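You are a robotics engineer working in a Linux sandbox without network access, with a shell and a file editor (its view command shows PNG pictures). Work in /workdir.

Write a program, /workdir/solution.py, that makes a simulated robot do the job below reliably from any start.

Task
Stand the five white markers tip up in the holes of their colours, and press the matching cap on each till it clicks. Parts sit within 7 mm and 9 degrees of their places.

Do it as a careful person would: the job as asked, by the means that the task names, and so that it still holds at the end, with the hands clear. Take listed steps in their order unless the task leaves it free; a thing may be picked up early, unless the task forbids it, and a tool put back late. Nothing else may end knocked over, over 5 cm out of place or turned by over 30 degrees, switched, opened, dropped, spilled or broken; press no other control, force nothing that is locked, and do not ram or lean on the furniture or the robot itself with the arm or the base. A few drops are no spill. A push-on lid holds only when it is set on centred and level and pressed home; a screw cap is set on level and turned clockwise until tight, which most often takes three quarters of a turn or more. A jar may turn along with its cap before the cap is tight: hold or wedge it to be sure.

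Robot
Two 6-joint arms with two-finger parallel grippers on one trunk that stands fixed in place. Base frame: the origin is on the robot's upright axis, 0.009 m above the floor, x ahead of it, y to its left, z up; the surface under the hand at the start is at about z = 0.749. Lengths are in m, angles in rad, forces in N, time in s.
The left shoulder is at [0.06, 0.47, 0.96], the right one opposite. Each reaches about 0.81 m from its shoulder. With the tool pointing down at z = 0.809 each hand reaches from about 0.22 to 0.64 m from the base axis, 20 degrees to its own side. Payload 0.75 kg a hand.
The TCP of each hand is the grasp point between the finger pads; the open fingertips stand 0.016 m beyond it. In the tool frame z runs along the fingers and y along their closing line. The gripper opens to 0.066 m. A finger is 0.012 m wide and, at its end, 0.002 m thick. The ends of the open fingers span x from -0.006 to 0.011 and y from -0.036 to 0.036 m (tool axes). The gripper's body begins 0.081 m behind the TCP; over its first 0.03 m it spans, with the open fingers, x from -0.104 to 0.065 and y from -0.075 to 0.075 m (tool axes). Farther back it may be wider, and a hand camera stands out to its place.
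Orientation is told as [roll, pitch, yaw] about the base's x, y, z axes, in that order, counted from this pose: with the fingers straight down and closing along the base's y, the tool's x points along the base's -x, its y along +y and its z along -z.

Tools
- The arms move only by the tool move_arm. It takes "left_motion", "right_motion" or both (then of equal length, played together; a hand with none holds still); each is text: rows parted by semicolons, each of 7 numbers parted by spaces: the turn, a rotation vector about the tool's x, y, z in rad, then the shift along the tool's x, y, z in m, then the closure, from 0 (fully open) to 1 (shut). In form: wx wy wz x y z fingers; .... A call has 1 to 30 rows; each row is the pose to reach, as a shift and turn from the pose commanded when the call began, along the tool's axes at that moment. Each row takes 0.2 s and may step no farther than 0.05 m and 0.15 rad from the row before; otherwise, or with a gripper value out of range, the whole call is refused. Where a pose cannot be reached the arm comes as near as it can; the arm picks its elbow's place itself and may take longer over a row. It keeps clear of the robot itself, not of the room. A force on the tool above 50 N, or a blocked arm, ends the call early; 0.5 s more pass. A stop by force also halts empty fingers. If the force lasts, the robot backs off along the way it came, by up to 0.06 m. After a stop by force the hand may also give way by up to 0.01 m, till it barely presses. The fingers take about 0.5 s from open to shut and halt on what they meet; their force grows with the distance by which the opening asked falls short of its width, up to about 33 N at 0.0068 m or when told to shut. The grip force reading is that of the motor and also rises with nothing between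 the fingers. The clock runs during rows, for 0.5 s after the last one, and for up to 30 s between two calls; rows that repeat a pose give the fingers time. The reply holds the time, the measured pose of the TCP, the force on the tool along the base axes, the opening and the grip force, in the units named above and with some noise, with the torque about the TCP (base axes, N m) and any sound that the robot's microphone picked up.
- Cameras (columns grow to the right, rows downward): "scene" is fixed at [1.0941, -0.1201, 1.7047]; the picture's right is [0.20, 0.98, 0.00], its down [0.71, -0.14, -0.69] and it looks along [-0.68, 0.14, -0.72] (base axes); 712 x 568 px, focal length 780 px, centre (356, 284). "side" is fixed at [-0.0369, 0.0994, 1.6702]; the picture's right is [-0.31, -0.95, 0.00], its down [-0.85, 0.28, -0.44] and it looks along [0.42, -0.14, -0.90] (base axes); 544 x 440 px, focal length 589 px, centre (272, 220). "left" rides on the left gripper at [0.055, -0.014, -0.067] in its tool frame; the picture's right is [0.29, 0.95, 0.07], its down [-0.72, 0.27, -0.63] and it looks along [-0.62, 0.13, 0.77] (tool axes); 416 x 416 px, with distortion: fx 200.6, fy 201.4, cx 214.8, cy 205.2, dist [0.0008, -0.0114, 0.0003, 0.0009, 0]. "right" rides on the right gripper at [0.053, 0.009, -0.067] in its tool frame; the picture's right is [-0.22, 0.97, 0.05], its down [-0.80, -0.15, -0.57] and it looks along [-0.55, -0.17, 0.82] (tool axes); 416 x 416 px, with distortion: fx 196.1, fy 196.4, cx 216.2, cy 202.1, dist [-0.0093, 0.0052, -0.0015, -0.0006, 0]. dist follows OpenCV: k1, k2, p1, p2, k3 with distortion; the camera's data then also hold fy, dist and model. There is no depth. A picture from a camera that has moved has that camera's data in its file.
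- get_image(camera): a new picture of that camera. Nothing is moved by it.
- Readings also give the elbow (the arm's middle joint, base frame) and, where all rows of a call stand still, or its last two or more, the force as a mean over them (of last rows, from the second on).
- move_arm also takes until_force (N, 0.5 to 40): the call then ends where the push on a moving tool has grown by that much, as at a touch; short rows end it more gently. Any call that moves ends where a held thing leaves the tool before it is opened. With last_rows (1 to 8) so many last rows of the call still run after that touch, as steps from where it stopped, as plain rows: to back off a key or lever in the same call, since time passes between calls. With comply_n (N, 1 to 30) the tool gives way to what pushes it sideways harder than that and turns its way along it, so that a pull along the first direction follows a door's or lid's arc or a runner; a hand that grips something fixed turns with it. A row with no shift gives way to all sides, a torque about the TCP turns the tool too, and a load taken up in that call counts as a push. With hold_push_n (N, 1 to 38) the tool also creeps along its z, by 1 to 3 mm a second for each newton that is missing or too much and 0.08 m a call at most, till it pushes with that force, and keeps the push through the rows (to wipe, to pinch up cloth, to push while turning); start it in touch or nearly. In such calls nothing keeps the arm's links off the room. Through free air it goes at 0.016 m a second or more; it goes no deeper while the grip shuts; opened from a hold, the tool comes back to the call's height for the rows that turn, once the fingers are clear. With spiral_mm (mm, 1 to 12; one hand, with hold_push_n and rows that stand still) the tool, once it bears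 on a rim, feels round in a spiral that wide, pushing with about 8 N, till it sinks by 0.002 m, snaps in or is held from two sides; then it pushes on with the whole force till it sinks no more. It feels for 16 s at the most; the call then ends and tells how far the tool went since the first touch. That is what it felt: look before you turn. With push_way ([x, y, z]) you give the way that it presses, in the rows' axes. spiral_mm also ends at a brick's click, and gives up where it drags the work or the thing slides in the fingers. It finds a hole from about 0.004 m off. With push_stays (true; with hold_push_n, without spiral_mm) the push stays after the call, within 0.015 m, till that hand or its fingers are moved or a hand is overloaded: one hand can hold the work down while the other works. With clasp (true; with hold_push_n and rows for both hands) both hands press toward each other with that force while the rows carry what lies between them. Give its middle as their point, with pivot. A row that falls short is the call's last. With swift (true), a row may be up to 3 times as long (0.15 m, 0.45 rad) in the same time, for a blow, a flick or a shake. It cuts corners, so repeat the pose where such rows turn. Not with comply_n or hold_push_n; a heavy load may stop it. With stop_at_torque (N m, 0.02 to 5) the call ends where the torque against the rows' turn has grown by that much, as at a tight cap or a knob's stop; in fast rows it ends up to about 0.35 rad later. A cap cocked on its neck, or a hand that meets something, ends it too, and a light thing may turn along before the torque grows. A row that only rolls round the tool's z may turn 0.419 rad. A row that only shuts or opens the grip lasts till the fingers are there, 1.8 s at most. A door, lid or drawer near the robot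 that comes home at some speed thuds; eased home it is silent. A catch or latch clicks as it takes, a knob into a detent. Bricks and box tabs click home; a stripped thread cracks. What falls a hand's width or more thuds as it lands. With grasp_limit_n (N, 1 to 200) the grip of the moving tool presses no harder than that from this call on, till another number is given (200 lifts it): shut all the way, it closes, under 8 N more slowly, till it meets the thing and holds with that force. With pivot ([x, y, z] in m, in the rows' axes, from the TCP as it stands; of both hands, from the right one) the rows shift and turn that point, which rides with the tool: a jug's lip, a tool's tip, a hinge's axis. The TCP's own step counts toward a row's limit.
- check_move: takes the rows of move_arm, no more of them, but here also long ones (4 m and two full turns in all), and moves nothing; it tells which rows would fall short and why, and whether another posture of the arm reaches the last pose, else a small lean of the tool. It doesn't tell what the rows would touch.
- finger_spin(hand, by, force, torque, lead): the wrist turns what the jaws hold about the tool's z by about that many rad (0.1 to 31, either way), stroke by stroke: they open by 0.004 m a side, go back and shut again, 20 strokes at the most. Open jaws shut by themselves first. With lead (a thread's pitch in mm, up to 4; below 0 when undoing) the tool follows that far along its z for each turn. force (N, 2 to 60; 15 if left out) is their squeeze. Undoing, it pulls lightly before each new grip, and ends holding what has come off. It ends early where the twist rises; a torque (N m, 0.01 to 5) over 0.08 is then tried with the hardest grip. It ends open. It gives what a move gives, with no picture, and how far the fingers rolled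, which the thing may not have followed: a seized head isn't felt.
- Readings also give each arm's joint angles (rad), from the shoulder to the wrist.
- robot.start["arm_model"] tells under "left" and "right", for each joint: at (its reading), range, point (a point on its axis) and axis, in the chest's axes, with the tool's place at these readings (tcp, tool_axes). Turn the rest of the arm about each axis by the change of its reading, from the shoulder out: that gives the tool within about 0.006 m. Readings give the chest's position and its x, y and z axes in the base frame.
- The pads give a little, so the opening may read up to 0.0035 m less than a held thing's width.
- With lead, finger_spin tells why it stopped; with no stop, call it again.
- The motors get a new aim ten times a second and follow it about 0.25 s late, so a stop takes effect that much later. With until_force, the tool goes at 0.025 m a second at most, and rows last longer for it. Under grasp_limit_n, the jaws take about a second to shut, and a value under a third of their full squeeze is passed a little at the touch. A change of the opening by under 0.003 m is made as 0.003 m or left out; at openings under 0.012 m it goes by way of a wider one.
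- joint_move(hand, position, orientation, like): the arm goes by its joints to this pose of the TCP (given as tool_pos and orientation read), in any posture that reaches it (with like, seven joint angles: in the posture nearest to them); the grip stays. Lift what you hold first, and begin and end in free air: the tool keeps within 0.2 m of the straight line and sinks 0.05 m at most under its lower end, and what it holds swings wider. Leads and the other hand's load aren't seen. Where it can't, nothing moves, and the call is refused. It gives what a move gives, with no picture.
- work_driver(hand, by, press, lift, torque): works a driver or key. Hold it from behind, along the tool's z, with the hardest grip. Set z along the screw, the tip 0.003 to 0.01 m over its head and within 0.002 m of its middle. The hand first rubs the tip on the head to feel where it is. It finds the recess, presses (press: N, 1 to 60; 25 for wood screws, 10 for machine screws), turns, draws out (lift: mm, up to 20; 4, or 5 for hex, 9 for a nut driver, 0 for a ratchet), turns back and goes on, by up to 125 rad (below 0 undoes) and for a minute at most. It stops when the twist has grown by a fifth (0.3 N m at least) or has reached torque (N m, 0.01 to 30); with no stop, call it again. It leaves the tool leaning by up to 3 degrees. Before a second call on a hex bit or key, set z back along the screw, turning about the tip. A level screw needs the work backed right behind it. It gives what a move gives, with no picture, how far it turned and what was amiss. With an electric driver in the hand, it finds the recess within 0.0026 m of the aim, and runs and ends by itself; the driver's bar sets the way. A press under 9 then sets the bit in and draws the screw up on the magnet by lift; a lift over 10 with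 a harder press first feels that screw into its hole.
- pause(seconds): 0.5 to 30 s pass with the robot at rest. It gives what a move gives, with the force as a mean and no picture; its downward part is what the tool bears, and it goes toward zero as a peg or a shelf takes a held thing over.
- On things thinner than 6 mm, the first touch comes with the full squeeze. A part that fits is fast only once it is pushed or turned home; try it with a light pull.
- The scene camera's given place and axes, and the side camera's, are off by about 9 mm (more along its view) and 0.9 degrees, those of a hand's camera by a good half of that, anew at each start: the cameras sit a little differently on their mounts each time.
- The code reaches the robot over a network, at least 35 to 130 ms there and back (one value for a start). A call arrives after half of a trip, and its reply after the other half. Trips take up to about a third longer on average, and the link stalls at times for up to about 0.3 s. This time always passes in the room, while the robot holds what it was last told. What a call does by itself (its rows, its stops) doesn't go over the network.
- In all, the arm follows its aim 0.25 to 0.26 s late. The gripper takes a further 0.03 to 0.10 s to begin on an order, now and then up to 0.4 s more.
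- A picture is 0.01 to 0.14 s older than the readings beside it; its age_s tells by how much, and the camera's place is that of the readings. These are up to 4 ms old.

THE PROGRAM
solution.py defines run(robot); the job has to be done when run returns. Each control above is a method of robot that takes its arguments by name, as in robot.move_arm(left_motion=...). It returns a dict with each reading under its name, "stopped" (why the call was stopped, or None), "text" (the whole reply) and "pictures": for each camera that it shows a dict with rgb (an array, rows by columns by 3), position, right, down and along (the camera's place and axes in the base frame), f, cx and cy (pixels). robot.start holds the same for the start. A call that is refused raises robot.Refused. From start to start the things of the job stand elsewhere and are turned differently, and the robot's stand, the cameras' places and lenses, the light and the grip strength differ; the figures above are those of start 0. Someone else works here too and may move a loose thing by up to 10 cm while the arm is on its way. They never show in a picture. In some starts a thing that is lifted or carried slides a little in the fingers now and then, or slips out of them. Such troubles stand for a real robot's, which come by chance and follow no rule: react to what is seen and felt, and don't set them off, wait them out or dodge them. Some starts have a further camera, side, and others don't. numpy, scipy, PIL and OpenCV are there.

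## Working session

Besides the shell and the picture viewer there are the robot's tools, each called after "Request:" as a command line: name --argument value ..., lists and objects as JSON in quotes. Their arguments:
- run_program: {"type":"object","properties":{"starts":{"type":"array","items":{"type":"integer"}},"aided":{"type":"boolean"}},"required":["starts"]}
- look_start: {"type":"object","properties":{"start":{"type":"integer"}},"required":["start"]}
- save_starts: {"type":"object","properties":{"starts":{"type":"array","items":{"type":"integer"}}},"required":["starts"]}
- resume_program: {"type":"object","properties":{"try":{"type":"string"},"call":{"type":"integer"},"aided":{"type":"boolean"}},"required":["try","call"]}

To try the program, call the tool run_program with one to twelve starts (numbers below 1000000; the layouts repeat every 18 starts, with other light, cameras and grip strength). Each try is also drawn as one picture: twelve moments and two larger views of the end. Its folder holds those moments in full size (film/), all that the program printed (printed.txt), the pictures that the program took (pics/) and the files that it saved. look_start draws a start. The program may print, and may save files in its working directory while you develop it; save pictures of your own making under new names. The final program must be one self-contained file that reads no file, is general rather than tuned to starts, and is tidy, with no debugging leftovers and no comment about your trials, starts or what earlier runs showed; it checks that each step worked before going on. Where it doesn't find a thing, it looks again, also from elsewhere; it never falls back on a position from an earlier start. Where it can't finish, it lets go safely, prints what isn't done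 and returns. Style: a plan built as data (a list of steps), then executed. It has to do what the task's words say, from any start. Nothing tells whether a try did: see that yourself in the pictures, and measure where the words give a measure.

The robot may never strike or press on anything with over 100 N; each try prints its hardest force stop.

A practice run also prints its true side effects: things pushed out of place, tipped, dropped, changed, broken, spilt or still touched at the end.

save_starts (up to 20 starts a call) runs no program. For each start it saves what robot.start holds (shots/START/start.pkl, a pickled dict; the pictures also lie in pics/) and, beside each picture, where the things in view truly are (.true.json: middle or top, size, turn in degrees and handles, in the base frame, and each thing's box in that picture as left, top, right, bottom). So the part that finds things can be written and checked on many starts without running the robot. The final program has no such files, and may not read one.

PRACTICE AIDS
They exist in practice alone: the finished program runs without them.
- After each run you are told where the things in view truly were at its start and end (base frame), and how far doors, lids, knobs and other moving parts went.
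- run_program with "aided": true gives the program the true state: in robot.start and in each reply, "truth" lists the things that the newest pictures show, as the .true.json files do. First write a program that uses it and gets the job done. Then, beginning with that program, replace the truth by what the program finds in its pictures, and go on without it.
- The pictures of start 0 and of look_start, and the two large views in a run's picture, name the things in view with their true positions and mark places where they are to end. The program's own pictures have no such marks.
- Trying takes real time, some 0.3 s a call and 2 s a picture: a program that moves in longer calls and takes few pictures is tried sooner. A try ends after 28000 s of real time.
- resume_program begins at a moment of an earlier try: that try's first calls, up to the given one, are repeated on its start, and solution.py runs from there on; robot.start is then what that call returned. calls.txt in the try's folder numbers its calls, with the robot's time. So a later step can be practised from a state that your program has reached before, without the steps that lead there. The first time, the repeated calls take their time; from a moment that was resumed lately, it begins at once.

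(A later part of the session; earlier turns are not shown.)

Request:
run_program --starts '[108,122,200,201,202,203,204,205]'

```text
start 108: the program ran to its end; ended at 730 s after 532 calls; force stops 0; side effects: none; picture: runs/018_start108/film.png
truly, at the start (base frame, m): marker stand middle [0.422, 0.051, 0.773], turned -91.0 degrees; red brush marker middle [0.396, 0.197, 0.757], turned 95.0 degrees; orange brush marker middle [0.375, -0.184, 0.757], turned 72.0 degrees; green brush marker middle [0.348, 0.244, 0.757], turned -75.0 degrees; blue brush marker middle [0.322, 0.007, 0.757], turned 23.0 degrees; purple brush marker middle [0.416, -0.089, 0.757], turned 90.0 degrees; red marker cap middle [0.489, -0.133, 0.757], turned -6.0 degrees; orange marker cap middle [0.338, 0.281, 0.757], turned 30.0 degrees; green marker cap middle [0.281, -0.03, 0.757], turned 123.0 degrees; blue marker cap middle [0.448, 0.27, 0.757], turned -73.0 degrees; purple marker cap middle [0.483, 0.083, 0.757], turned -79.0 degrees; white thumb nut middle [0.388, -0.387, 0.778], turned -80.0 degrees; runner cover middle [0.388, -0.389, 0.765], turned -80.0 degrees; refill middle [0.388, -0.385, 0.761], turned -80.0 degrees; purple runner middle [0.388, -0.389, 0.767], turned -80.0 degrees; cassette middle [0.487, -0.378, 0.758], turned -88.0 degrees
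truly, at the end (base frame, m): marker stand middle [0.422, 0.051, 0.773], turned -91.0 degrees; red brush marker middle [0.424, 0.129, 0.821], turned -92.0 degrees; orange brush marker middle [0.423, 0.09, 0.821], turned -71.0 degrees; green brush marker middle [0.423, 0.051, 0.821], turned -93.0 degrees; blue brush marker middle [0.421, 0.011, 0.821], turned -90.0 degrees; purple brush marker middle [0.42, -0.027, 0.821], turned -89.0 degrees; red marker cap middle [0.424, 0.129, 0.873], turned -137.0 degrees; orange marker cap middle [0.423, 0.09, 0.873], turned 177.0 degrees; green marker cap middle [0.423, 0.051, 0.873], turned -150.0 degrees; blue marker cap middle [0.421, 0.011, 0.873], turned 178.0 degrees; purple marker cap middle [0.42, -0.027, 0.873], turned 159.0 degrees; white thumb nut middle [0.388, -0.387, 0.778], turned -80.0 degrees; runner cover middle [0.388, -0.389, 0.765], turned -80.0 degrees; refill middle [0.388, -0.385, 0.761], turned -80.0 degrees; purple runner middle [0.388, -0.389, 0.767], turned -80.0 degrees; cassette middle [0.487, -0.378, 0.758], turned -88.0 degrees
All five markers stand in their holes, capped.

start 122: the program ran to its end; ended at 701 s after 503 calls; force stops 0; side effects: none; picture: runs/018_start122/film.png
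truly, at the start (base frame, m): marker stand middle [0.424, 0.137, 0.778], turned 84.0 degrees; red brush marker middle [0.445, -0.02, 0.763], turned -91.0 degrees; orange brush marker middle [0.435, 0.346, 0.763], turned -105.0 degrees; green brush marker middle [0.342, 0.13, 0.763], turned 175.0 degrees; blue brush marker middle [0.442, 0.267, 0.763], turned -88.0 degrees; purple brush marker middle [0.417, -0.063, 0.763], turned -95.0 degrees; red marker cap middle [0.518, -0.143, 0.763], turned 120.0 degrees; orange marker cap middle [0.334, 0.343, 0.763], turned -98.0 degrees; green marker cap middle [0.431, 0.444, 0.763], turned -86.0 degrees; blue marker cap middle [0.53, -0.068, 0.763], turned -90.0 degrees; purple marker cap middle [0.326, 0.259, 0.763], turned -159.0 degrees; flower print scrap middle [0.641, 0.389, 0.758], turned -152.0 degrees; sky blue brush end cap middle [0.57, 0.571, 0.763], turned -2.0 degrees; white thumb nut middle [0.386, -0.332, 0.784], turned -94.0 degrees; slate grey brush end cap middle [0.62, 0.567, 0.763], turned 5.0 degrees; sky blue marker middle [0.571, 0.613, 0.763], turned -2.0 degrees
truly, at the end (base frame, m): marker stand middle [0.423, 0.137, 0.778], turned 84.0 degrees; red brush marker middle [0.416, 0.062, 0.825], turned -86.0 degrees; orange brush marker middle [0.42, 0.099, 0.825], turned -97.0 degrees; green brush marker middle [0.423, 0.137, 0.825], turned -95.0 degrees; blue brush marker middle [0.428, 0.174, 0.825], turned -96.0 degrees; purple brush marker middle [0.432, 0.213, 0.825], turned -86.0 degrees; red marker cap middle [0.416, 0.062, 0.875], turned -166.0 degrees; orange marker cap middle [0.42, 0.099, 0.875], turned 170.0 degrees; green marker cap middle [0.423, 0.137, 0.875], turned 164.0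 degrees; blue marker cap middle [0.428, 0.174, 0.875], turned 174.0 degrees; purple marker cap middle [0.432, 0.213, 0.875], turned 144.0 degrees; white thumb nut middle [0.386, -0.332, 0.784], turned -94.0 degrees; runner cover middle [0.386, -0.334, 0.771], turned -94.0 degrees; refill middle [0.386, -0.33, 0.767], turned -94.0 degrees; purple runner middle [0.386, -0.334, 0.773], turned -94.0 degrees; cassette middle [0.521, -0.345, 0.764], turned -50.0 degrees
All five markers stand in their holes, capped.

start 200: the program ran to its end; ended at 595 s after 454 calls; force stops 0; side effects: none; picture: runs/018_start200/film.png
truly, at the start (base frame, m): marker stand middle [0.4, 0.188, 0.781], turned -84.0 degrees; red brush marker middle [0.359, 0.041, 0.765], turned -85.0 degrees; orange brush marker middle [0.368, -0.01, 0.765], turned 82.0 degrees; green brush marker middle [0.214, 0.258, 0.765], turned 8.0 degrees; blue brush marker middle [0.341, 0.423, 0.765], turned -99.0 degrees; purple brush marker middle [0.328, 0.324, 0.765], turned -70.0 degrees; red marker cap middle [0.269, 0.099, 0.765], turned -90.0 degrees; orange marker cap middle [0.312, -0.056, 0.765], turned -35.0 degrees; green marker cap middle [0.333, 0.223, 0.765], turned -54.0 degrees; blue marker cap middle [0.229, 0.147, 0.765], turned 159.0 degrees; purple marker cap middle [0.283, 0.202, 0.765], turned 10.0 degrees; cassette middle [0.39, -0.213, 0.766], turned -22.0 degrees; sky blue brush end cap middle [0.418, 0.638, 0.765], turned 4.0 degrees; flower print scrap middle [0.507, 0.466, 0.76], turned -147.0 degrees; slate grey brush end cap middle [0.469, 0.64, 0.765], turned 11.0 degrees; clear tape runner middle [0.638, 0.005, 0.77], turned -83.0 degrees
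truly, at the end (base frame, m): marker stand middle [0.399, 0.188, 0.781], turned -84.0 degrees; red brush marker middle [0.391, 0.267, 0.83], turned -80.0 degrees; orange brush marker middle [0.395, 0.227, 0.83], turned -84.0 degrees; green brush marker middle [0.4, 0.188, 0.83], turned -83.0 degrees; blue brush marker middle [0.404, 0.149, 0.83], turned -84.0 degrees; purple brush marker middle [0.408, 0.11, 0.83], turned -82.0 degrees; red marker cap middle [0.391, 0.267, 0.882], turned -125.0 degrees; orange marker cap middle [0.395, 0.227, 0.882], turned -147.0 degrees; green marker cap middle [0.4, 0.188, 0.882], turned -166.0 degrees; blue marker cap middle [0.404, 0.149, 0.882], turned -174.0 degrees; purple marker cap middle [0.408, 0.11, 0.882], turned -172.0 degrees; white thumb nut middle [0.326, -0.319, 0.787], turned -37.0 degrees; runner cover middle [0.328, -0.32, 0.774], turned -37.0 degrees; refill middle [0.324, -0.318, 0.769], turned -37.0 degrees; purple runner middle [0.328, -0.32, 0.776], turned -37.0 degrees; flower print scrap middle [0.507, 0.466, 0.76], turned -147.0 degrees
truly, parts that move: tape runner roller turns from 0 (shut) to 360 (open) degrees: 0 at the start, 0 to 0 on the way, 0 at the end
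All five markers stand in their holes, capped.

start 201: the program ran to its end; ended at 735 s after 545 calls; force stops 0; side effects: none; picture: runs/018_start201/film.png
truly, at the start (base frame, m): marker stand middle [0.517, 0.137, 0.776], turned -16.0 degrees; red brush marker middle [0.366, 0.092, 0.759], turned -174.0 degrees; orange brush marker middle [0.418, -0.053, 0.759], turned -71.0 degrees; green brush marker middle [0.462, 0.062, 0.759], turned -93.0 degrees; blue brush marker middle [0.42, 0.293, 0.759], turned -85.0 degrees; purple brush marker middle [0.416, 0.25, 0.759], turned -84.0 degrees; red marker cap middle [0.525, -0.063, 0.759], turned 139.0 degrees; orange marker cap middle [0.475, 0.431, 0.759], turned 3.0 degrees; green marker cap middle [0.414, 0.368, 0.759], turned -180.0 degrees; blue marker cap middle [0.424, -0.139, 0.759], turned -40.0 degrees; purple marker cap middle [0.319, 0.155, 0.759], turned -151.0 degrees; flower print scrap middle [0.619, 0.373, 0.754], turned -146.0 degrees; white thumb nut middle [0.422, -0.299, 0.781], turned -111.0 degrees; sky blue brush end cap middle [0.552, 0.571, 0.759], turned 3.0 degrees; runner cover middle [0.421, -0.301, 0.768], turned -111.0 degrees; refill middle [0.423, -0.296, 0.763], turned -111.0 degrees
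truly, at the end (base frame, m): marker stand middle [0.516, 0.138, 0.776], turned -16.0 degrees; red brush marker middle [0.441, 0.158, 0.823], turned 164.0 degrees; orange brush marker middle [0.478, 0.148, 0.823], turned 165.0 degrees; green brush marker middle [0.514, 0.137, 0.824], turned 165.0 degrees; blue brush marker middle [0.552, 0.126, 0.824], turned 175.0 degrees; purple brush marker middle [0.589, 0.116, 0.825], turned -172.0 degrees; red marker cap middle [0.44, 0.158, 0.873], turned 49.0 degrees; orange marker cap middle [0.477, 0.148, 0.874], turned 74.0 degrees; green marker cap middle [0.514, 0.137, 0.874], turned 75.0 degrees; blue marker cap middle [0.552, 0.126, 0.875], turned 84.0 degrees; purple marker cap middle [0.589, 0.116, 0.875], turned 94.0 degrees; white thumb nut middle [0.422, -0.299, 0.781], turned -111.0 degrees; runner cover middle [0.421, -0.301, 0.768], turned -111.0 degrees; refill middle [0.423, -0.296, 0.763], turned -111.0 degrees; purple runner middle [0.421, -0.301, 0.769], turned -111.0 degrees; sky blue brush end cap middle [0.552, 0.571, 0.759], turned 3.0 degrees
truly, parts that move: tape runner roller turns from 0 (shut) to 360 (open) degrees: 0 at the start, 0 to 0 on the way, 0 at the end
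Trying to put the blue cap on: the blue cap is no longer where it was.
All five markers stand in their holes, capped.

start 202: the program ran to its end; ended at 811 s after 594 calls; force stops 0; side effects: none; picture: runs/018_start202/film.png
truly, at the start (base frame, m): marker stand middle [0.46, 0.112, 0.786], turned -87.0 degrees; red brush marker middle [0.473, -0.042, 0.77], turned -95.0 degrees; orange brush marker middle [0.429, 0.24, 0.77], turned -85.0 degrees; green brush marker middle [0.402, 0.269, 0.77], turned -86.0 degrees; blue brush marker middle [0.434, -0.078, 0.77], turned -84.0 degrees; purple brush marker middle [0.388, 0.141, 0.77], turned -161.0 degrees; red marker cap middle [0.337, -0.089, 0.77], turned -48.0 degrees; orange marker cap middle [0.39, 0.001, 0.77], turned 179.0 degrees; green marker cap middle [0.38, 0.347, 0.77], turned -146.0 degrees; blue marker cap middle [0.544, -0.091, 0.77], turned -146.0 degrees; purple marker cap middle [0.349, 0.057, 0.77], turned -132.0 degrees; flower print scrap middle [0.616, 0.359, 0.764], turned -148.0 degrees; sky blue brush end cap middle [0.533, 0.533, 0.77], turned 2.0 degrees; white thumb nut middle [0.393, -0.359, 0.793], turned -55.0 degrees; slate grey brush end cap middle [0.583, 0.533, 0.77], turned 9.0 degrees; runner cover middle [0.395, -0.361, 0.779], turned -55.0 degrees
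truly, at the end (base frame, m): marker stand middle [0.461, 0.113, 0.786], turned -86.0 degrees; red brush marker middle [0.457, 0.193, 0.835], turned -86.0 degrees; orange brush marker middle [0.46, 0.153, 0.835], turned -93.0 degrees; green brush marker middle [0.461, 0.113, 0.835], turned -87.0 degrees; blue brush marker middle [0.464, 0.073, 0.835], turned -76.0 degrees; purple brush marker middle [0.466, 0.033, 0.835], turned -86.0 degrees; red marker cap middle [0.457, 0.193, 0.888], turned -177.0 degrees; orange marker cap middle [0.46, 0.153, 0.888], turned -164.0 degrees; green marker cap middle [0.461, 0.113, 0.888], turned -175.0 degrees; blue marker cap middle [0.464, 0.073, 0.888], turned -153.0 degrees; purple marker cap middle [0.466, 0.033, 0.888], turned -176.0 degrees; white thumb nut middle [0.393, -0.359, 0.793], turned -55.0 degrees; runner cover middle [0.395, -0.361, 0.779], turned -55.0 degrees; refill middle [0.392, -0.357, 0.774], turned -55.0 degrees; purple runner middle [0.395, -0.361, 0.781], turned -55.0 degrees; cassette middle [0.553, -0.34, 0.771], turned -31.0 degrees
All five markers stand in their holes, capped.

start 203: the program ran to its end; ended at 676 s after 515 calls; force stops 0; side effects: none; picture: runs/018_start203/film.png
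truly, at the start (base frame, m): marker stand middle [0.471, 0.019, 0.775], turned -80.0 degrees; red brush marker middle [0.444, -0.109, 0.759], turned -91.0 degrees; orange brush marker middle [0.409, -0.177, 0.759], turned 97.0 degrees; green brush marker middle [0.377, 0.186, 0.759], turned -84.0 degrees; blue brush marker middle [0.424, 0.236, 0.759], turned -95.0 degrees; purple brush marker middle [0.397, 0.066, 0.759], turned -3.0 degrees; red marker cap middle [0.399, -0.067, 0.759], turned 24.0 degrees; orange marker cap middle [0.48, 0.332, 0.759], turned -78.0 degrees; green marker cap middle [0.47, -0.265, 0.759], turned 84.0 degrees; blue marker cap middle [0.321, -0.161, 0.759], turned 104.0 degrees; purple marker cap middle [0.325, 0.08, 0.759], turned 63.0 degrees; white thumb nut middle [0.354, -0.447, 0.782], turned -89.0 degrees; cassette middle [0.512, -0.397, 0.76], turned -99.0 degrees; runner cover middle [0.354, -0.449, 0.769], turned -89.0 degrees; flower print scrap middle [0.634, 0.274, 0.754], turned -153.0 degrees; refill middle [0.354, -0.444, 0.764], turned -89.0 degrees
truly, at the end (base frame, m): marker stand middle [0.471, 0.016, 0.775], turned -80.0 degrees; red brush marker middle [0.457, 0.093, 0.823], turned -55.0 degrees; orange brush marker middle [0.465, 0.054, 0.823], turned -82.0 degrees; green brush marker middle [0.471, 0.016, 0.823], turned -75.0 degrees; blue brush marker middle [0.478, -0.022, 0.823], turned -90.0 degrees; purple brush marker middle [0.485, -0.06, 0.823], turned -79.0 degrees; red marker cap middle [0.457, 0.093, 0.873], turned -179.0 degrees; orange marker cap middle [0.465, 0.054, 0.873], turned -164.0 degrees; green marker cap middle [0.471, 0.016, 0.873], turned -170.0 degrees; blue marker cap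 middle [0.478, -0.022, 0.873], turned -179.0 degrees; purple marker cap middle [0.485, -0.06, 0.873], turned 161.0 degrees; white thumb nut middle [0.354, -0.447, 0.782], turned -89.0 degrees; runner cover middle [0.354, -0.449, 0.769], turned -89.0 degrees; refill middle [0.354, -0.444, 0.764], turned -89.0 degrees; purple runner middle [0.354, -0.449, 0.77], turned -89.0 degrees; cassette middle [0.512, -0.397, 0.76], turned -99.0 degrees
All five markers stand in their holes, capped.

start 204: the program ran to its end; ended at 503 s after 396 calls; force stops 0; side effects: none; picture: runs/018_start204/film.png
truly, at the start (base frame, m): marker stand middle [0.433, 0.219, 0.791], turned -174.0 degrees; red brush marker middle [0.365, 0.274, 0.773], turned -98.0 degrees; orange brush marker middle [0.395, 0.339, 0.773], turned -92.0 degrees; green brush marker middle [0.403, 0.02, 0.773], turned 90.0 degrees; blue brush marker middle [0.257, 0.135, 0.773], turned -179.0 degrees; purple brush marker middle [0.388, -0.037, 0.773], turned 82.0 degrees; red marker cap middle [0.455, 0.078, 0.773], turned -23.0 degrees; orange marker cap middle [0.306, 0.372, 0.773], turned 86.0 degrees; green marker cap middle [0.383, 0.064, 0.773], turned 70.0 degrees; blue marker cap middle [0.46, 0.391, 0.773], turned 99.0 degrees; purple marker cap middle [0.382, -0.097, 0.773], turned 111.0 degrees; flower print scrap middle [0.579, 0.401, 0.768], turned -152.0 degrees; white thumb nut middle [0.371, -0.326, 0.797], turned -64.0 degrees; light yellow fine end cap middle [0.636, 0.393, 0.776], turned -142.0 degrees; sky blue brush end cap middle [0.493, 0.567, 0.773], turned -1.0 degrees; runner cover middle [0.371, -0.328, 0.783], turned -64.0 degrees
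truly, at the end (base frame, m): marker stand middle [0.433, 0.219, 0.791], turned -174.0 degrees; red brush marker middle [0.511, 0.226, 0.841], turned -174.0 degrees; orange brush marker middle [0.472, 0.222, 0.841], turned -174.0 degrees; green brush marker middle [0.433, 0.218, 0.84], turned -175.0 degrees; blue brush marker middle [0.393, 0.215, 0.84], turned -175.0 degrees; purple brush marker middle [0.353, 0.211, 0.839], turned -177.0 degrees; red marker cap middle [0.511, 0.226, 0.893], turned -174.0 degrees; orange marker cap middle [0.472, 0.222, 0.893], turned 96.0 degrees; green marker cap middle [0.432, 0.218, 0.892], turned 98.0 degrees; blue marker cap middle [0.392, 0.215, 0.892], turned 97.0 degrees; purple marker cap middle [0.352, 0.211, 0.891], turned -95.0 degrees; white thumb nut middle [0.371, -0.326, 0.797], turned -64.0 degrees; runner cover middle [0.371, -0.328, 0.783], turned -64.0 degrees; refill middle [0.369, -0.323, 0.778], turned -64.0 degrees; purple runner middle [0.371, -0.328, 0.785], turned -64.0 degrees; sky blue brush end cap middle [0.493, 0.567, 0.773], turned -1.0 degrees
truly, parts that move: tape runner roller turns from 0 (shut) to 360 (open) degrees: 0 at the start, 0 to 0 on the way, 0 at the end
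All five markers stand in their holes, capped.

start 205: the program ran to its end; ended at 644 s after 485 calls; force stops 0; side effects: none; picture: runs/018_start205/film.png
truly, at the start (base frame, m): marker stand middle [0.495, 0.025, 0.792], turned -91.0 degrees; red brush marker middle [0.305, -0.007, 0.774], turned 10.0 degrees; orange brush marker middle [0.345, 0.162, 0.774], turned -100.0 degrees; green brush marker middle [0.388, 0.116, 0.774], turned -74.0 degrees; blue brush marker middle [0.354, -0.221, 0.774], turned -103.0 degrees; purple brush marker middle [0.429, -0.163, 0.774], turned 99.0 degrees; red marker cap middle [0.34, 0.237, 0.774], turned 73.0 degrees; orange marker cap middle [0.368, -0.064, 0.774], turned -149.0 degrees; green marker cap middle [0.31, -0.112, 0.774], turned -83.0 degrees; blue marker cap middle [0.37, -0.307, 0.774], turned -147.0 degrees; purple marker cap middle [0.506, 0.156, 0.776], turned -178.0 degrees; flower print scrap middle [0.598, 0.238, 0.769], turned -151.0 degrees; light yellow fine end cap middle [0.655, 0.23, 0.777], turned -142.0 degrees; trial print card middle [0.641, 0.289, 0.77], turned -16.0 degrees; light yellow marker middle [0.701, 0.171, 0.777], turned 38.0 degrees; stamped umbrella card middle [0.662, 0.29, 0.769], turned -3.0 degrees
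truly, at the end (base frame, m): marker stand middle [0.495, 0.025, 0.792], turned -91.0 degrees; red brush marker middle [0.495, 0.104, 0.841], turned -94.0 degrees; orange brush marker middle [0.494, 0.064, 0.841], turned -90.0 degrees; green brush marker middle [0.493, 0.025, 0.841], turned -89.0 degrees; blue brush marker middle [0.493, -0.015, 0.841], turned -90.0 degrees; purple brush marker middle [0.492, -0.055, 0.841], turned -93.0 degrees; red marker cap middle [0.493, 0.104, 0.893], turned 180.0 degrees; orange marker cap middle [0.492, 0.064, 0.893], turned 173.0 degrees; green marker cap middle [0.491, 0.025, 0.893], turned 178.0 degrees; blue marker cap middle [0.491, -0.015, 0.893], turned 166.0 degrees; purple marker cap middle [0.49, -0.055, 0.893], turned 170.0 degrees; white thumb nut middle [0.396, -0.459, 0.795], turned -124.0 degrees; runner cover middle [0.395, -0.461, 0.783], turned -124.0 degrees; refill middle [0.397, -0.457, 0.778], turned -124.0 degrees; purple runner middle [0.395, -0.461, 0.784], turned -124.0 degrees; cassette middle [0.494, -0.448, 0.775], turned -129.0 degrees
All five markers stand in their holes, capped.
```

```bash
cd /workdir && wc -l src/*.py && cat dev/build.py && python dev/rep.py 018
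```

```text
   82 src/a_geometry.py
   71 src/b_things.py
  220 src/c_vision.py
   78 src/d_find.py
  172 src/e_arm.py
   67 src/f_hand.py
  133 src/g_world.py
  127 src/h_plan.py
  127 src/i_holds.py
  231 src/j_survey.py
  374 src/k_handle.py
   65 src/l_run.py
 1747 total
import glob,sys
s='\n\n'.join(open(f).read() for f in sorted(glob.glob('/workdir/src/*.py')))
open('/workdir/dev/sol.py','w').write(s)
if len(sys.argv)>1:
    if sys.argv[1]!='final': s+=''.join('\n\n'+open('/workdir/dev/'+f+'.py').read() for f in sys.argv[1:])
    open('/workdir/solution.py','w').write(s)
== 018_start108
  slid 213 stand the orange marker [-0.2  0.1  1.1 -1.3] [0.7 0.8] 2.792
  slid 273 stand the blue marker [9.9 0.6 9.6 2.2] [0.2 0.9] 40.002
   cal 12 10 probes 1811111111 down 33 34 34 33 33 snaps 16 16 16 16 16 cov 1.0 1.0 1.0 1.0 1.0 | 116hole0.29 243hole0.68 273hole0.66
== 018_start122
  slid 203 stand the orange marker [ 0.1 -0.1 -1.2 -0.7] [0.8 0.9] 4.363
   cal 13 10 probes 2111111111 down 30 34 33 35 33 snaps 16 16 12 12 16 cov 1.0 1.0 1.0 1.0 1.0 |
== 018_start200
  slid 297 put the orange cap [-0.9 -0.2 -1.   0.4] [0.8 0.9] 3.340
  slid 326 put the green cap [ 0.  -1.3  0.1  0.2] [0.8 1. ] 3.198
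   cal 12 9 probes 1111111111 down 34 34 33 33 32 snaps 20 20 20 24 16 cov 1.0 1.0 1.0 1.0 1.0 |
== 018_start201
   322 FAILED put the blue cap on the blue cap is no longer where it was
   cal 11 8 probes 21122101111 down 36 35 33 34 30 snaps 12 12 12 12 12 cov 1.0 1.0 1.0 1.0 1.0 | 331endsb15
== 018_start202
  slid 222 stand the green marker [ 0.  -0.2 -0.9 -0.5] [0.8 0.9] 3.200
  slid 226 stand the green marker [ 0.  -0.1 -0.4 -1. ] [0.8 0.9] 3.651
   cal 13 11 probes 1322111111 down 35 33 34 31 34 snaps 12 8 8 8 8 cov 0.0 0.0 1.0 1.0 1.0 1.0 1.0 | 84idpm0.59 493endsb21 496endsb24 557endsp20
== 018_start203
   133 moved purple cap [  25.  -472.9   -0.6]
   173 moved purple cap [  24.6 -472.6   -0.4]
   cal 12 12 probes 1111111121 down 36 36 34 33 34 snaps 8 12 8 12 12 cov 1.0 1.0 1.0 1.0 1.0 | 133idpc0.64 223hole0.71
== 018_start204
   cal 11 7 probes 1111111111 down 34 34 34 33 34 snaps 16 20 24 16 16 cov 1.0 1.0 1.0 1.0 1.0 |
== 018_start205
   cal 13 12 probes 1111111121 down 34 33 33 34 32 snaps 4 4 12 8 8 cov 1.0 1.0 1.0 1.0 1.0 | 299lean0.59 366endsb22
```

```bash
cd /workdir && cat src/a_geometry.py src/b_things.py src/c_vision.py src/d_find.py
```

```text
"""Stand five markers tip up in the holes of their colours and press their caps on.

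The arms first look over the table, which locates the parts and calibrates joints, cameras and
fingertips. Each part is then taken with a tilted hand, its lower end toward the hand camera, so
that the camera sees both the part and its goal while the part is brought in.

Poses are 4 x 4 matrices in the base frame. A part's origin is at the end that is to point down
(a marker's butt, a cap's mouth) and its z runs along it. A twist is (turn, shift).
"""
import copy
import itertools
import re
from collections import Counter, namedtuple

import cv2
import numpy as np
from scipy.spatial import ConvexHull
from scipy.spatial.transform import Rotation

X, Y, Z = np.eye(3)


class StepFailed(Exception):
    """A step did not have the effect that it should have."""


# ---------------------------------------------------------------- geometry

def rot(turn):
    return cv2.Rodrigues(np.asarray(turn, float))[0]


def frame(axes=np.eye(3), at=(0, 0, 0)):
    pose = np.eye(4)
    pose[:3, :3], pose[:3, 3] = axes, at
    return pose


def inverse(pose):
    return frame(pose[:3, :3].T, -pose[:3, 3] @ pose[:3, :3])


def carry(pose, points):
    return np.asarray(points) @ pose[:3, :3].T + pose[:3, 3]


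def shifted(pose, shift):
    return frame(pose[:3, :3], pose[:3, 3] + shift)


def from_twist(twist):
    return frame(rot(twist[:3]), twist[3:])


def to_twist(pose):
    return np.r_[Rotation.from_matrix(pose[:3, :3]).as_rotvec(), pose[:3, 3]]


def norm(vectors):
    return np.linalg.norm(vectors, axis=-1)


def unit(vectors):
    return vectors / np.maximum(norm(vectors), 1e-12)[..., None]


def heading(vector):
    return np.arctan2(vector[1], vector[0])


def angle_between(a, b):
    return np.arccos(np.clip(unit(a) @ unit(b), -1, 1))


def distance_to_segment(points, a, b):
    along = np.clip((points - a) @ (b - a) / ((b - a) @ (b - a)), 0, 1)
    return norm(points - a - along[..., None] * (b - a))


def distance_to_box(points, low, high):
    outside = np.maximum(low - points, points - high)
    return norm(np.maximum(outside, 0)) + np.minimum(outside.max(-1), 0)
# ---------------------------------------------------------------- the things of the job

Paint = namedtuple('Paint', 'hue lowest_hue highest_hue least_saturation')
PAINTS = {
    'red': Paint(0, -25, 14, 0.42),
    'orange': Paint(27, 14, 48, 0.50),
    'green': Paint(112, 80, 160, 0.27),
    'blue': Paint(218, 195, 240, 0.33),
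    'purple': Paint(272, 246, 305, 0.27),
}
COLOURS = tuple(PAINTS)

# Nominal sizes. The survey measures the factor by which the real ones differ.
LENGTH = {'marker': 0.1265, 'cap': 0.0342}
HALF_WIDTH = 0.0074
SHOULDER = 0.0961
BUTT_MIDDLE, BAND_MIDDLE = 0.0097, 0.0883
HOLE_PITCH = 0.0385
HOLE_DEPTH = 0.0386
STAND_SIZE = np.array([0.205, 0.058, 0.0458])

RIM = 32
Patch = namedtuple('Patch', 'points ends hollow')


def rim(height, radius, squareness=2.0):
    """Points round a circle or a rounded square, given in millimetres."""
    angles = np.arange(RIM) * 2 * np.pi / RIM
    c, s = np.cos(angles), np.sin(angles)
    reach = radius / (abs(c) ** squareness + abs(s) ** squareness) ** (1 / squareness)
    return np.c_[reach * c, reach * s, np.full(RIM, height)] / 1000


def solid(profile, squareness, *ends):
    """A convex coloured piece. An end is free, flush with a white piece or at a step to one."""
    return Patch(np.vstack([rim(z, r, squareness) for z, r in profile]), ends, False)


BUTT = solid([(0, 5.7), (1.5, 6.8), (19.3, 6.95)], 3.8, 'free', 'flush')
BAND = solid([(80.5, 6.9), (95.1, 6.9), (96.1, 6.1)], 3.8, 'flush', 'step')
NIB = solid([(114.4, 2.45), (121.5, 1.85), (126.5, 0.3)], 2.0, 'step', 'free')
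CAP = solid([(0, 7.05), (20, 7.12), (28, 7.0), (33, 6.2), (34.2, 4.8)], 3.2, 'free', 'free')
RING = (Patch(rim(0, 15.15), (), False), Patch(rim(0, 9.6), (), True))


ASTRAY = ('lost', 'lying')


class Part:
    """A marker or a cap. Its state is 'lost', 'lying', 'held', 'placed' or, of a cap, 'home'."""

    def __init__(self, kind, colour):
        self.kind, self.colour = kind, colour
        self.name = f'{colour} {kind}'
        self.pose, self.state = None, 'lost'
        self.certainty, self.approach = 0, None
        self.patches = [(patch, colour) for patch in ((BUTT, BAND, NIB) if kind == 'marker' else (CAP,))]
        self.landmarks = np.outer([BUTT_MIDDLE, BAND_MIDDLE] if kind == 'marker' else [LENGTH[kind] / 2], Z)


class Stand:
    """The block with the holes. Its origin is in the middle of its top, its x along the row."""

    kind = name = 'stand'

    def __init__(self, order):
        self.pose, self.order = None, order
        self.holes = {colour: (i - 2) * HOLE_PITCH * X for i, colour in enumerate(order)}
        self.patches = [(ring._replace(points=ring.points + at), colour)
                        for colour, at in self.holes.items() for ring in RING]
        self.landmarks = np.array(list(self.holes.values()))
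# ---------------------------------------------------------------- pictures

EDGE_INSET = 0.3
FINEST_GRAIN = 0.0007
MAP_CELL = 0.0015
MAP_GRID = np.stack(np.meshgrid(np.arange(0.12, 0.80, MAP_CELL), np.arange(-0.7, 0.7, MAP_CELL),
                                indexing='ij'), -1)

Blob = namedtuple('Blob', 'centre area axis')
Edges = namedtuple('Edges', 'points slopes misses solid match')


def given_pose(data):
    return frame(Rotation.from_matrix(np.c_[data['right'], data['down'], data['along']]).as_matrix(), data['position'])


def colour_labels(hue, vividness):
    """For each pixel, the number of the paint that it shows, or 0."""
    labels = np.zeros(hue.shape, np.uint8)
    for label, paint in enumerate(PAINTS.values(), 1):
        labels[(vividness > paint.least_saturation) & (hue >= paint.lowest_hue) & (hue < paint.highest_hue)] = label
    return labels


class Picture:
    """A white-balanced picture with its lens and the best known pose of its camera."""

    def __init__(self, camera, data, table, whites):
        self.camera = camera
        self.lens = np.array([[data['f'], 0, data['cx'] - 0.5],
                              [0, data.get('fy', data['f']), data['cy'] - 0.5], [0, 0, 1]])
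        self.distortion = np.array(data.get('dist', np.zeros(5)), float)
        self.pose = given_pose(data)
        self.joints = self.opening = None
        self.inset = EDGE_INSET
        self.size = np.array(data['rgb'].shape[1::-1])
        self.hidden = np.zeros(data['rgb'].shape[:2], np.uint8)
        rgb = cv2.GaussianBlur(data['rgb'].astype(np.float32), (0, 0), 0.6)
        if len(whites) < 12:
            whites.append(self.table_colour(rgb, table))
        self.rgb = rgb / np.median(whites, 0)
        hue, saturation, value = cv2.split(cv2.cvtColor(self.rgb, cv2.COLOR_RGB2HSV))
        hue = (hue + 40) % 360 - 40
        self.greys = np.uint8(saturation < 0.22) * np.uint8(1 + (value > 0.45))
        self.labels = colour_labels(hue, saturation * np.minimum(value / 0.3, 1))
        self.faint_labels = colour_labels(hue, saturation * np.minimum(value / 0.15, 1) / 0.7)

    def table_colour(self, rgb, table):
        grid = MAP_GRID[100:270:6, 130:-130:6].reshape(-1, 2)
        pixels = self.project(np.c_[grid, np.full(len(grid), table)])
        inside = self.contains(pixels)
        colours = sample(rgb, pixels[inside]) if inside.sum() > 50 else rgb[::4, ::4].reshape(-1, 3)
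        brightness = colours.min(1)
        return np.median(colours[brightness >= 0.75 * np.percentile(brightness, 90)], 0) + 1e-3

    @property
    def eye(self):
        return self.pose[:3, 3]

    def project(self, points):
        local = (points - self.eye) @ self.pose[:3, :3]
        depth = np.maximum(local[..., 2], 1e-3)
        x, y = local[..., 0] / depth, local[..., 1] / depth
        r = np.minimum(x * x + y * y, 3.5)
        k1, k2, p1, p2, k3 = self.distortion
        gain = 1 + r * (k1 + r * (k2 + r * k3)) + 2 * np.clip(p1 * y + p2 * x, -0.01, 0.01)
        return np.stack([x * gain + p2 * r, y * gain + p1 * r], -1) * np.diag(self.lens)[:2] + self.lens[:2, 2]

    def contains(self, pixels, border=2):
        return ((pixels >= border) & (pixels < self.size - 1 - border)).all(-1)

    def shows(self, pixels):
        return self.contains(pixels) & (sample(self.hidden, pixels) == 0)

    def from_above(self, image, height):
        """An image of this camera, redrawn as a map of the level plane at that height."""
        return sample(image, self.project(np.dstack([MAP_GRID, np.full(MAP_GRID.shape[:2], height)])))

    def blobs(self, height, least_width=0.0):
        """The patches of each colour, as they would lie on the level plane at that height."""
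        labels = self.from_above(self.labels, height)
        kernel = np.ones((2 * int(least_width / MAP_CELL / 2) + 1,) * 2, np.uint8)
        found = {colour: [] for colour in COLOURS}
        for label, colour in enumerate(COLOURS, 1):
            mask = cv2.morphologyEx((labels == label).astype(np.uint8), cv2.MORPH_OPEN, kernel)
            for contour in cv2.findContours(mask, cv2.RETR_EXTERNAL, cv2.CHAIN_APPROX_SIMPLE)[0]:
                m = cv2.moments(cv2.convexHull(contour))
                area = m['m00'] * MAP_CELL ** 2
                if 60e-6 < area < 2000e-6:
                    centre = MAP_GRID[0, 0] + MAP_CELL * np.array([m['m01'], m['m10']]) / m['m00']
                    axis = np.arctan2(2 * m['mu11'], m['mu02'] - m['mu20']) / 2
                    found[colour].append(Blob(np.r_[centre, height], area, rot(axis * Z) @ X))
        return found

    def outline(self, points, patch):
        """Points along the border that a convex patch shows, with their outward normals."""
        pixels = self.project(points)
        if not self.contains(pixels).any() or abs(pixels).max() > 1500:
            return None
        first = cv2.convexHull(pixels.astype(np.float32), returnPoints=False)[:, 0]
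        second = np.roll(first, -1)
        outward = (pixels[first] + pixels[second]) / 2 - pixels.mean(0)
        rims = points.reshape(-1, RIM, 3)
        for (index, neighbour), end in zip(((0, 1), (len(rims) - 1, -2)), patch.ends):
            centre = rims[index].mean(0)
            inward = rims[neighbour].mean(0) - centre
            if end == 'free' or inward @ (centre - self.eye) < 0:
                continue
            keep = (first // RIM != index) | (second // RIM != index)
            first, second, outward = first[keep], second[keep], outward[keep]
            if end == 'flush':
                facing = (unit(rims[index] - centre) * unit(self.eye - rims[index])).sum(1)
                near = np.flatnonzero(facing > 0.45)
                arc = rims[index][near]
                first, second = np.r_[first, index * RIM + near], np.r_[second, index * RIM + (near + 1) % RIM]
                outward = np.r_[outward, self.project(arc) - self.project(arc + 0.05 * inward)]
        sides = pixels[second] - pixels[first]
        reached = np.cumsum(norm(sides))
        if len(sides) < 2 or reached[-1] < 5:
            return None
        normals = unit(sides[:, ::-1] * (1, -1))
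        normals *= np.sign((normals * outward).sum(1, keepdims=True)) * (-1 if patch.hollow else 1)
        stations = np.arange(1, reached[-1], 2.0)
        side = np.searchsorted(reached, stations)
        back = ((reached[side] - stations) / norm(sides)[side])[:, None]
        return points[first[side]] * back + points[second[side]] * (1 - back), normals[side]

    def colour_edges(self, pixels, normals, colour, reach):
        """How far along each normal that colour ends, and whether it does within reach."""
        track = tracks(pixels, normals, reach)
        tint = np.cos(np.radians(PAINTS[colour].hue - np.array([0, 120, 240]))) * 2 / 3
        vivid, faint = (sample(image, track) == COLOURS.index(colour) + 1 for image in (self.labels, self.faint_labels))
        return steepest_fall(sample(self.rgb, track) @ tint, faint, ~vivid & self.shows(track))

    def slopes(self, points, normals):
        """Pixels that the points move along their normals for each metre along x, y and z."""
        moved = self.project(points[:, None] + 1e-5 * np.eye(3)) - self.project(points)[:, None]
        return (moved * normals[:, None]).sum(-1) / 1e-5

    def edges(self, patches, pose, scale, reach):
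        """Compare the outline of a thing at that pose with the picture. None if it is out of view.

        Lengths count in pixels or, from close by, where gloss and shade blur an edge, in coarser grains.
        """
        rows, hits, shown, total = [], 0, 0, 0
        for patch, colour in patches:
            border = self.outline(carry(pose, patch.points * scale), patch)
            if border is None:
                continue
            points, normals = border
            pixels, slopes = self.project(points), self.slopes(points, normals)
            grain = max(1, FINEST_GRAIN * np.median(norm(slopes)))
            offsets, found = self.colour_edges(pixels, normals * grain, colour, reach)
            is_solid = np.full(len(points), bool(patch.ends))
            misses = -offsets - is_solid * self.inset / grain
            visible = self.shows(pixels) & self.shows(pixels + 2.5 * grain * normals)
            rows.append(np.c_[points, slopes / grain, misses, is_solid][found & visible])
            hits += (found & visible & (abs(misses) < 1.2)).sum()
            shown, total = shown + visible.sum(), total + len(points)
        if shown < max(8, 0.15 * total):
            return None
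        rows = np.vstack(rows)
        return Edges(rows[:, :3], rows[:, 3:6], rows[:, 6], rows[:, 7], hits / shown)


def sample(image, pixels):
    where = np.clip(pixels, -9, 9999).astype(np.float32).reshape(len(pixels), -1, 2)
    mode = cv2.INTER_NEAREST if image.dtype == np.uint8 else cv2.INTER_LINEAR
    return cv2.remap(image, where, None, mode).reshape(pixels.shape[:-1] + image.shape[2:])


def tracks(pixels, normals, reach):
    """Search lines across an outline, in steps of half a pixel."""
    return pixels[:, None] + np.arange(-reach - 2.5, reach + 2.6, 0.5)[:, None] * normals[:, None]


def steepest_fall(values, inside, outside):
    """Where on each search line the values fall from an inside to an outside stretch."""
    fall = values[:, :-2] - values[:, 2:]
    core = fall[:, 4:-4]
    offsets = (np.arange(core.shape[1]) - core.shape[1] // 2) / 2
    peaks = (inside[:, :-10] | inside[:, 2:-8]) & outside[:, 10:] & (core >= fall[:, 3:-5]) & (core >= fall[:, 5:-3])
    strength = np.where(peaks, core, 0) / (1 + (offsets / offsets[-1]) ** 2)
    best = strength.argmax(1)
    around = np.take_along_axis(fall, best[:, None] + np.arange(9), 1)
    weights = np.maximum(around - 0.3 * around[:, 4:5], 0)
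    return offsets[best] + weights @ np.linspace(-2, 2, 9) / (weights.sum(1) + 1e-9), strength.max(1) > 0.008


def twist_slopes(points, slopes):
    return np.c_[np.cross(points, slopes), slopes]


def robust_weights(misses, reach):
    return 1 / np.sqrt(1 + (misses / (0.25 * reach)) ** 2)


def fit_pose(patches, pose, scale, pictures, pivot, spread, reaches=(6, 4, 2, 2)):
    """Fit a thing's outline to pictures. It may move about the pivot frame by about `spread`."""
    twist, local = np.zeros(6), inverse(pivot) @ pose
    prior = 1 / np.r_[spread, np.full(len(pictures), 0.25)] ** 2
    for reach in reaches:
        normal, gradient = np.diag(prior), np.r_[twist, np.zeros(len(pictures))] * prior
        for picture, own_inset in zip(pictures, np.eye(len(pictures))):
            edges = picture.edges(patches, pose, scale, reach)
            if edges is not None:
                slopes = twist_slopes(carry(inverse(pivot), edges.points) - twist[3:], edges.slopes @ pivot[:3, :3])
                weights = robust_weights(edges.misses, reach)
                rows = np.c_[slopes, np.outer(edges.solid, own_inset)] * weights[:, None]
                normal += rows.T @ rows
                gradient += rows.T @ (edges.misses * weights)
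        twist -= np.linalg.solve(normal, gradient)[:6]
        pose = pivot @ from_twist(twist) @ local
    return pose


def match(patches, pose, scale, picture):
    """The share of a thing's outline that the picture confirms; None if it is out of view."""
    edges = picture.edges(patches, pose, scale, 2)
    return None if edges is None else edges.match
# ---------------------------------------------------------------- finding things

Sighting = namedtuple('Sighting', 'thing pose quality picture pixels')
ON_TABLE = np.array([0.02, 0.02, 0.3, 0.01, 0.01, 0.001])
UPRIGHT = np.array([0.001, 0.001, 0.1, 0.01, 0.01, 0.0002])
NEAR_TABLE = np.array([0.08, 0.08, 0.3, 0.03, 0.03, 0.02])


def lying_pose(middle, axis, length):
    axes = rot(heading(axis) * Z) @ rot(np.pi / 2 * Y)
    return frame(axes, middle - axes[:, 2] * length / 2)


def sighting(thing, pose, scale, picture):
    quality = match(thing.patches, pose, scale, picture) or 0
    return Sighting(thing, pose, quality, picture, picture.project(carry(pose, thing.landmarks * scale)))


def barrel_is_white(pose, scale, picture):
    along = np.linspace(0.028, 0.072, 12)[:, None] * Z
    pixels = picture.project(carry(pose, np.vstack([along + side * Y for side in (-0.004, 0, 0.004)]) * scale))
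    pixels = pixels[picture.shows(pixels)]
    return len(pixels) > 0 and np.percentile(sample(picture.rgb, pixels).min(1), 60) > 0.45


def guesses(part, blobs, scale):
    """Poses in which a lying part would give some of these blobs."""
    length = LENGTH[part.kind] * scale
    if part.kind == 'cap':
        return [lying_pose(blob.centre, blob.axis, length) for blob in blobs if blob.area > 200e-6]
    apart = (BAND_MIDDLE - BUTT_MIDDLE) * scale
    share = (length / 2 - BUTT_MIDDLE * scale) / apart
    return [lying_pose(butt.centre + share * (band.centre - butt.centre), band.centre - butt.centre, length)
            for butt, band in itertools.permutations(blobs, 2)
            if 0.75 < norm(band.centre - butt.centre) / apart < 1.3]


def sight_parts(parts, picture, table, scale, spread):
    blobs = picture.blobs(table + HALF_WIDTH, least_width=0.004)
    sightings = []
    for part in parts:
        for pose in guesses(part, blobs[part.colour], scale):
            pivot = frame(at=carry(pose, part.landmarks).mean(0))
            seen = sighting(part, fit_pose(part.patches, pose, scale, [picture], pivot, spread), scale, picture)
            if seen.quality > 0.6 and (part.kind == 'cap' or barrel_is_white(seen.pose, scale, picture)):
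                sightings.append(seen)
    return sightings


def sight_stand(picture, table, scale, spread):
    """Look for five rings of different colours, evenly spaced in a row."""
    rings = [(colour, blob.centre) for colour, blobs in picture.blobs(table + STAND_SIZE[2] * scale).items()
             for blob in blobs if blob.area > 300e-6]
    sightings = []
    for (_, a), (_, b) in itertools.combinations(rings, 2):
        if not 0.75 < norm(b - a) / (4 * HOLE_PITCH) < 1.3:
            continue
        order = tuple(colour for place in np.linspace(a, b, 5) for colour, at in rings if norm(at - place) < 0.008)
        if sorted(order) == sorted(COLOURS):
            stand, pose = Stand(order), frame(rot(heading(b - a) * Z), (a + b) / 2)
            pose = fit_pose(stand.patches, pose, scale, [picture], pose, spread)
            sightings.append(sighting(stand, pose, scale, picture))
    return [seen for seen in sightings if seen.quality > 0.5]


def most_agreed(sightings):
    """The sighting that most others of the same thing bear out."""
    marks = np.array([carry(seen.pose, seen.thing.landmarks) for seen in sightings])
    nearness = np.exp(-(norm(marks[:, None] - marks).max(-1) / 0.05) ** 2)
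    return sightings[np.argmax(nearness @ [seen.quality - 0.45 for seen in sightings])]


def landmark_misses(seen, pose, scale):
    """How far a thing's landmarks, at this pose, are from where a sighting had them."""
    points = carry(pose, seen.thing.landmarks * scale)
    misses = (seen.picture.project(points) - seen.pixels).ravel()
    points, normals = points.repeat(2, 0), np.tile(np.eye(2), (len(points), 1))
    return Edges(points, seen.picture.slopes(points, normals), misses, 0 * misses, seen.quality)
```

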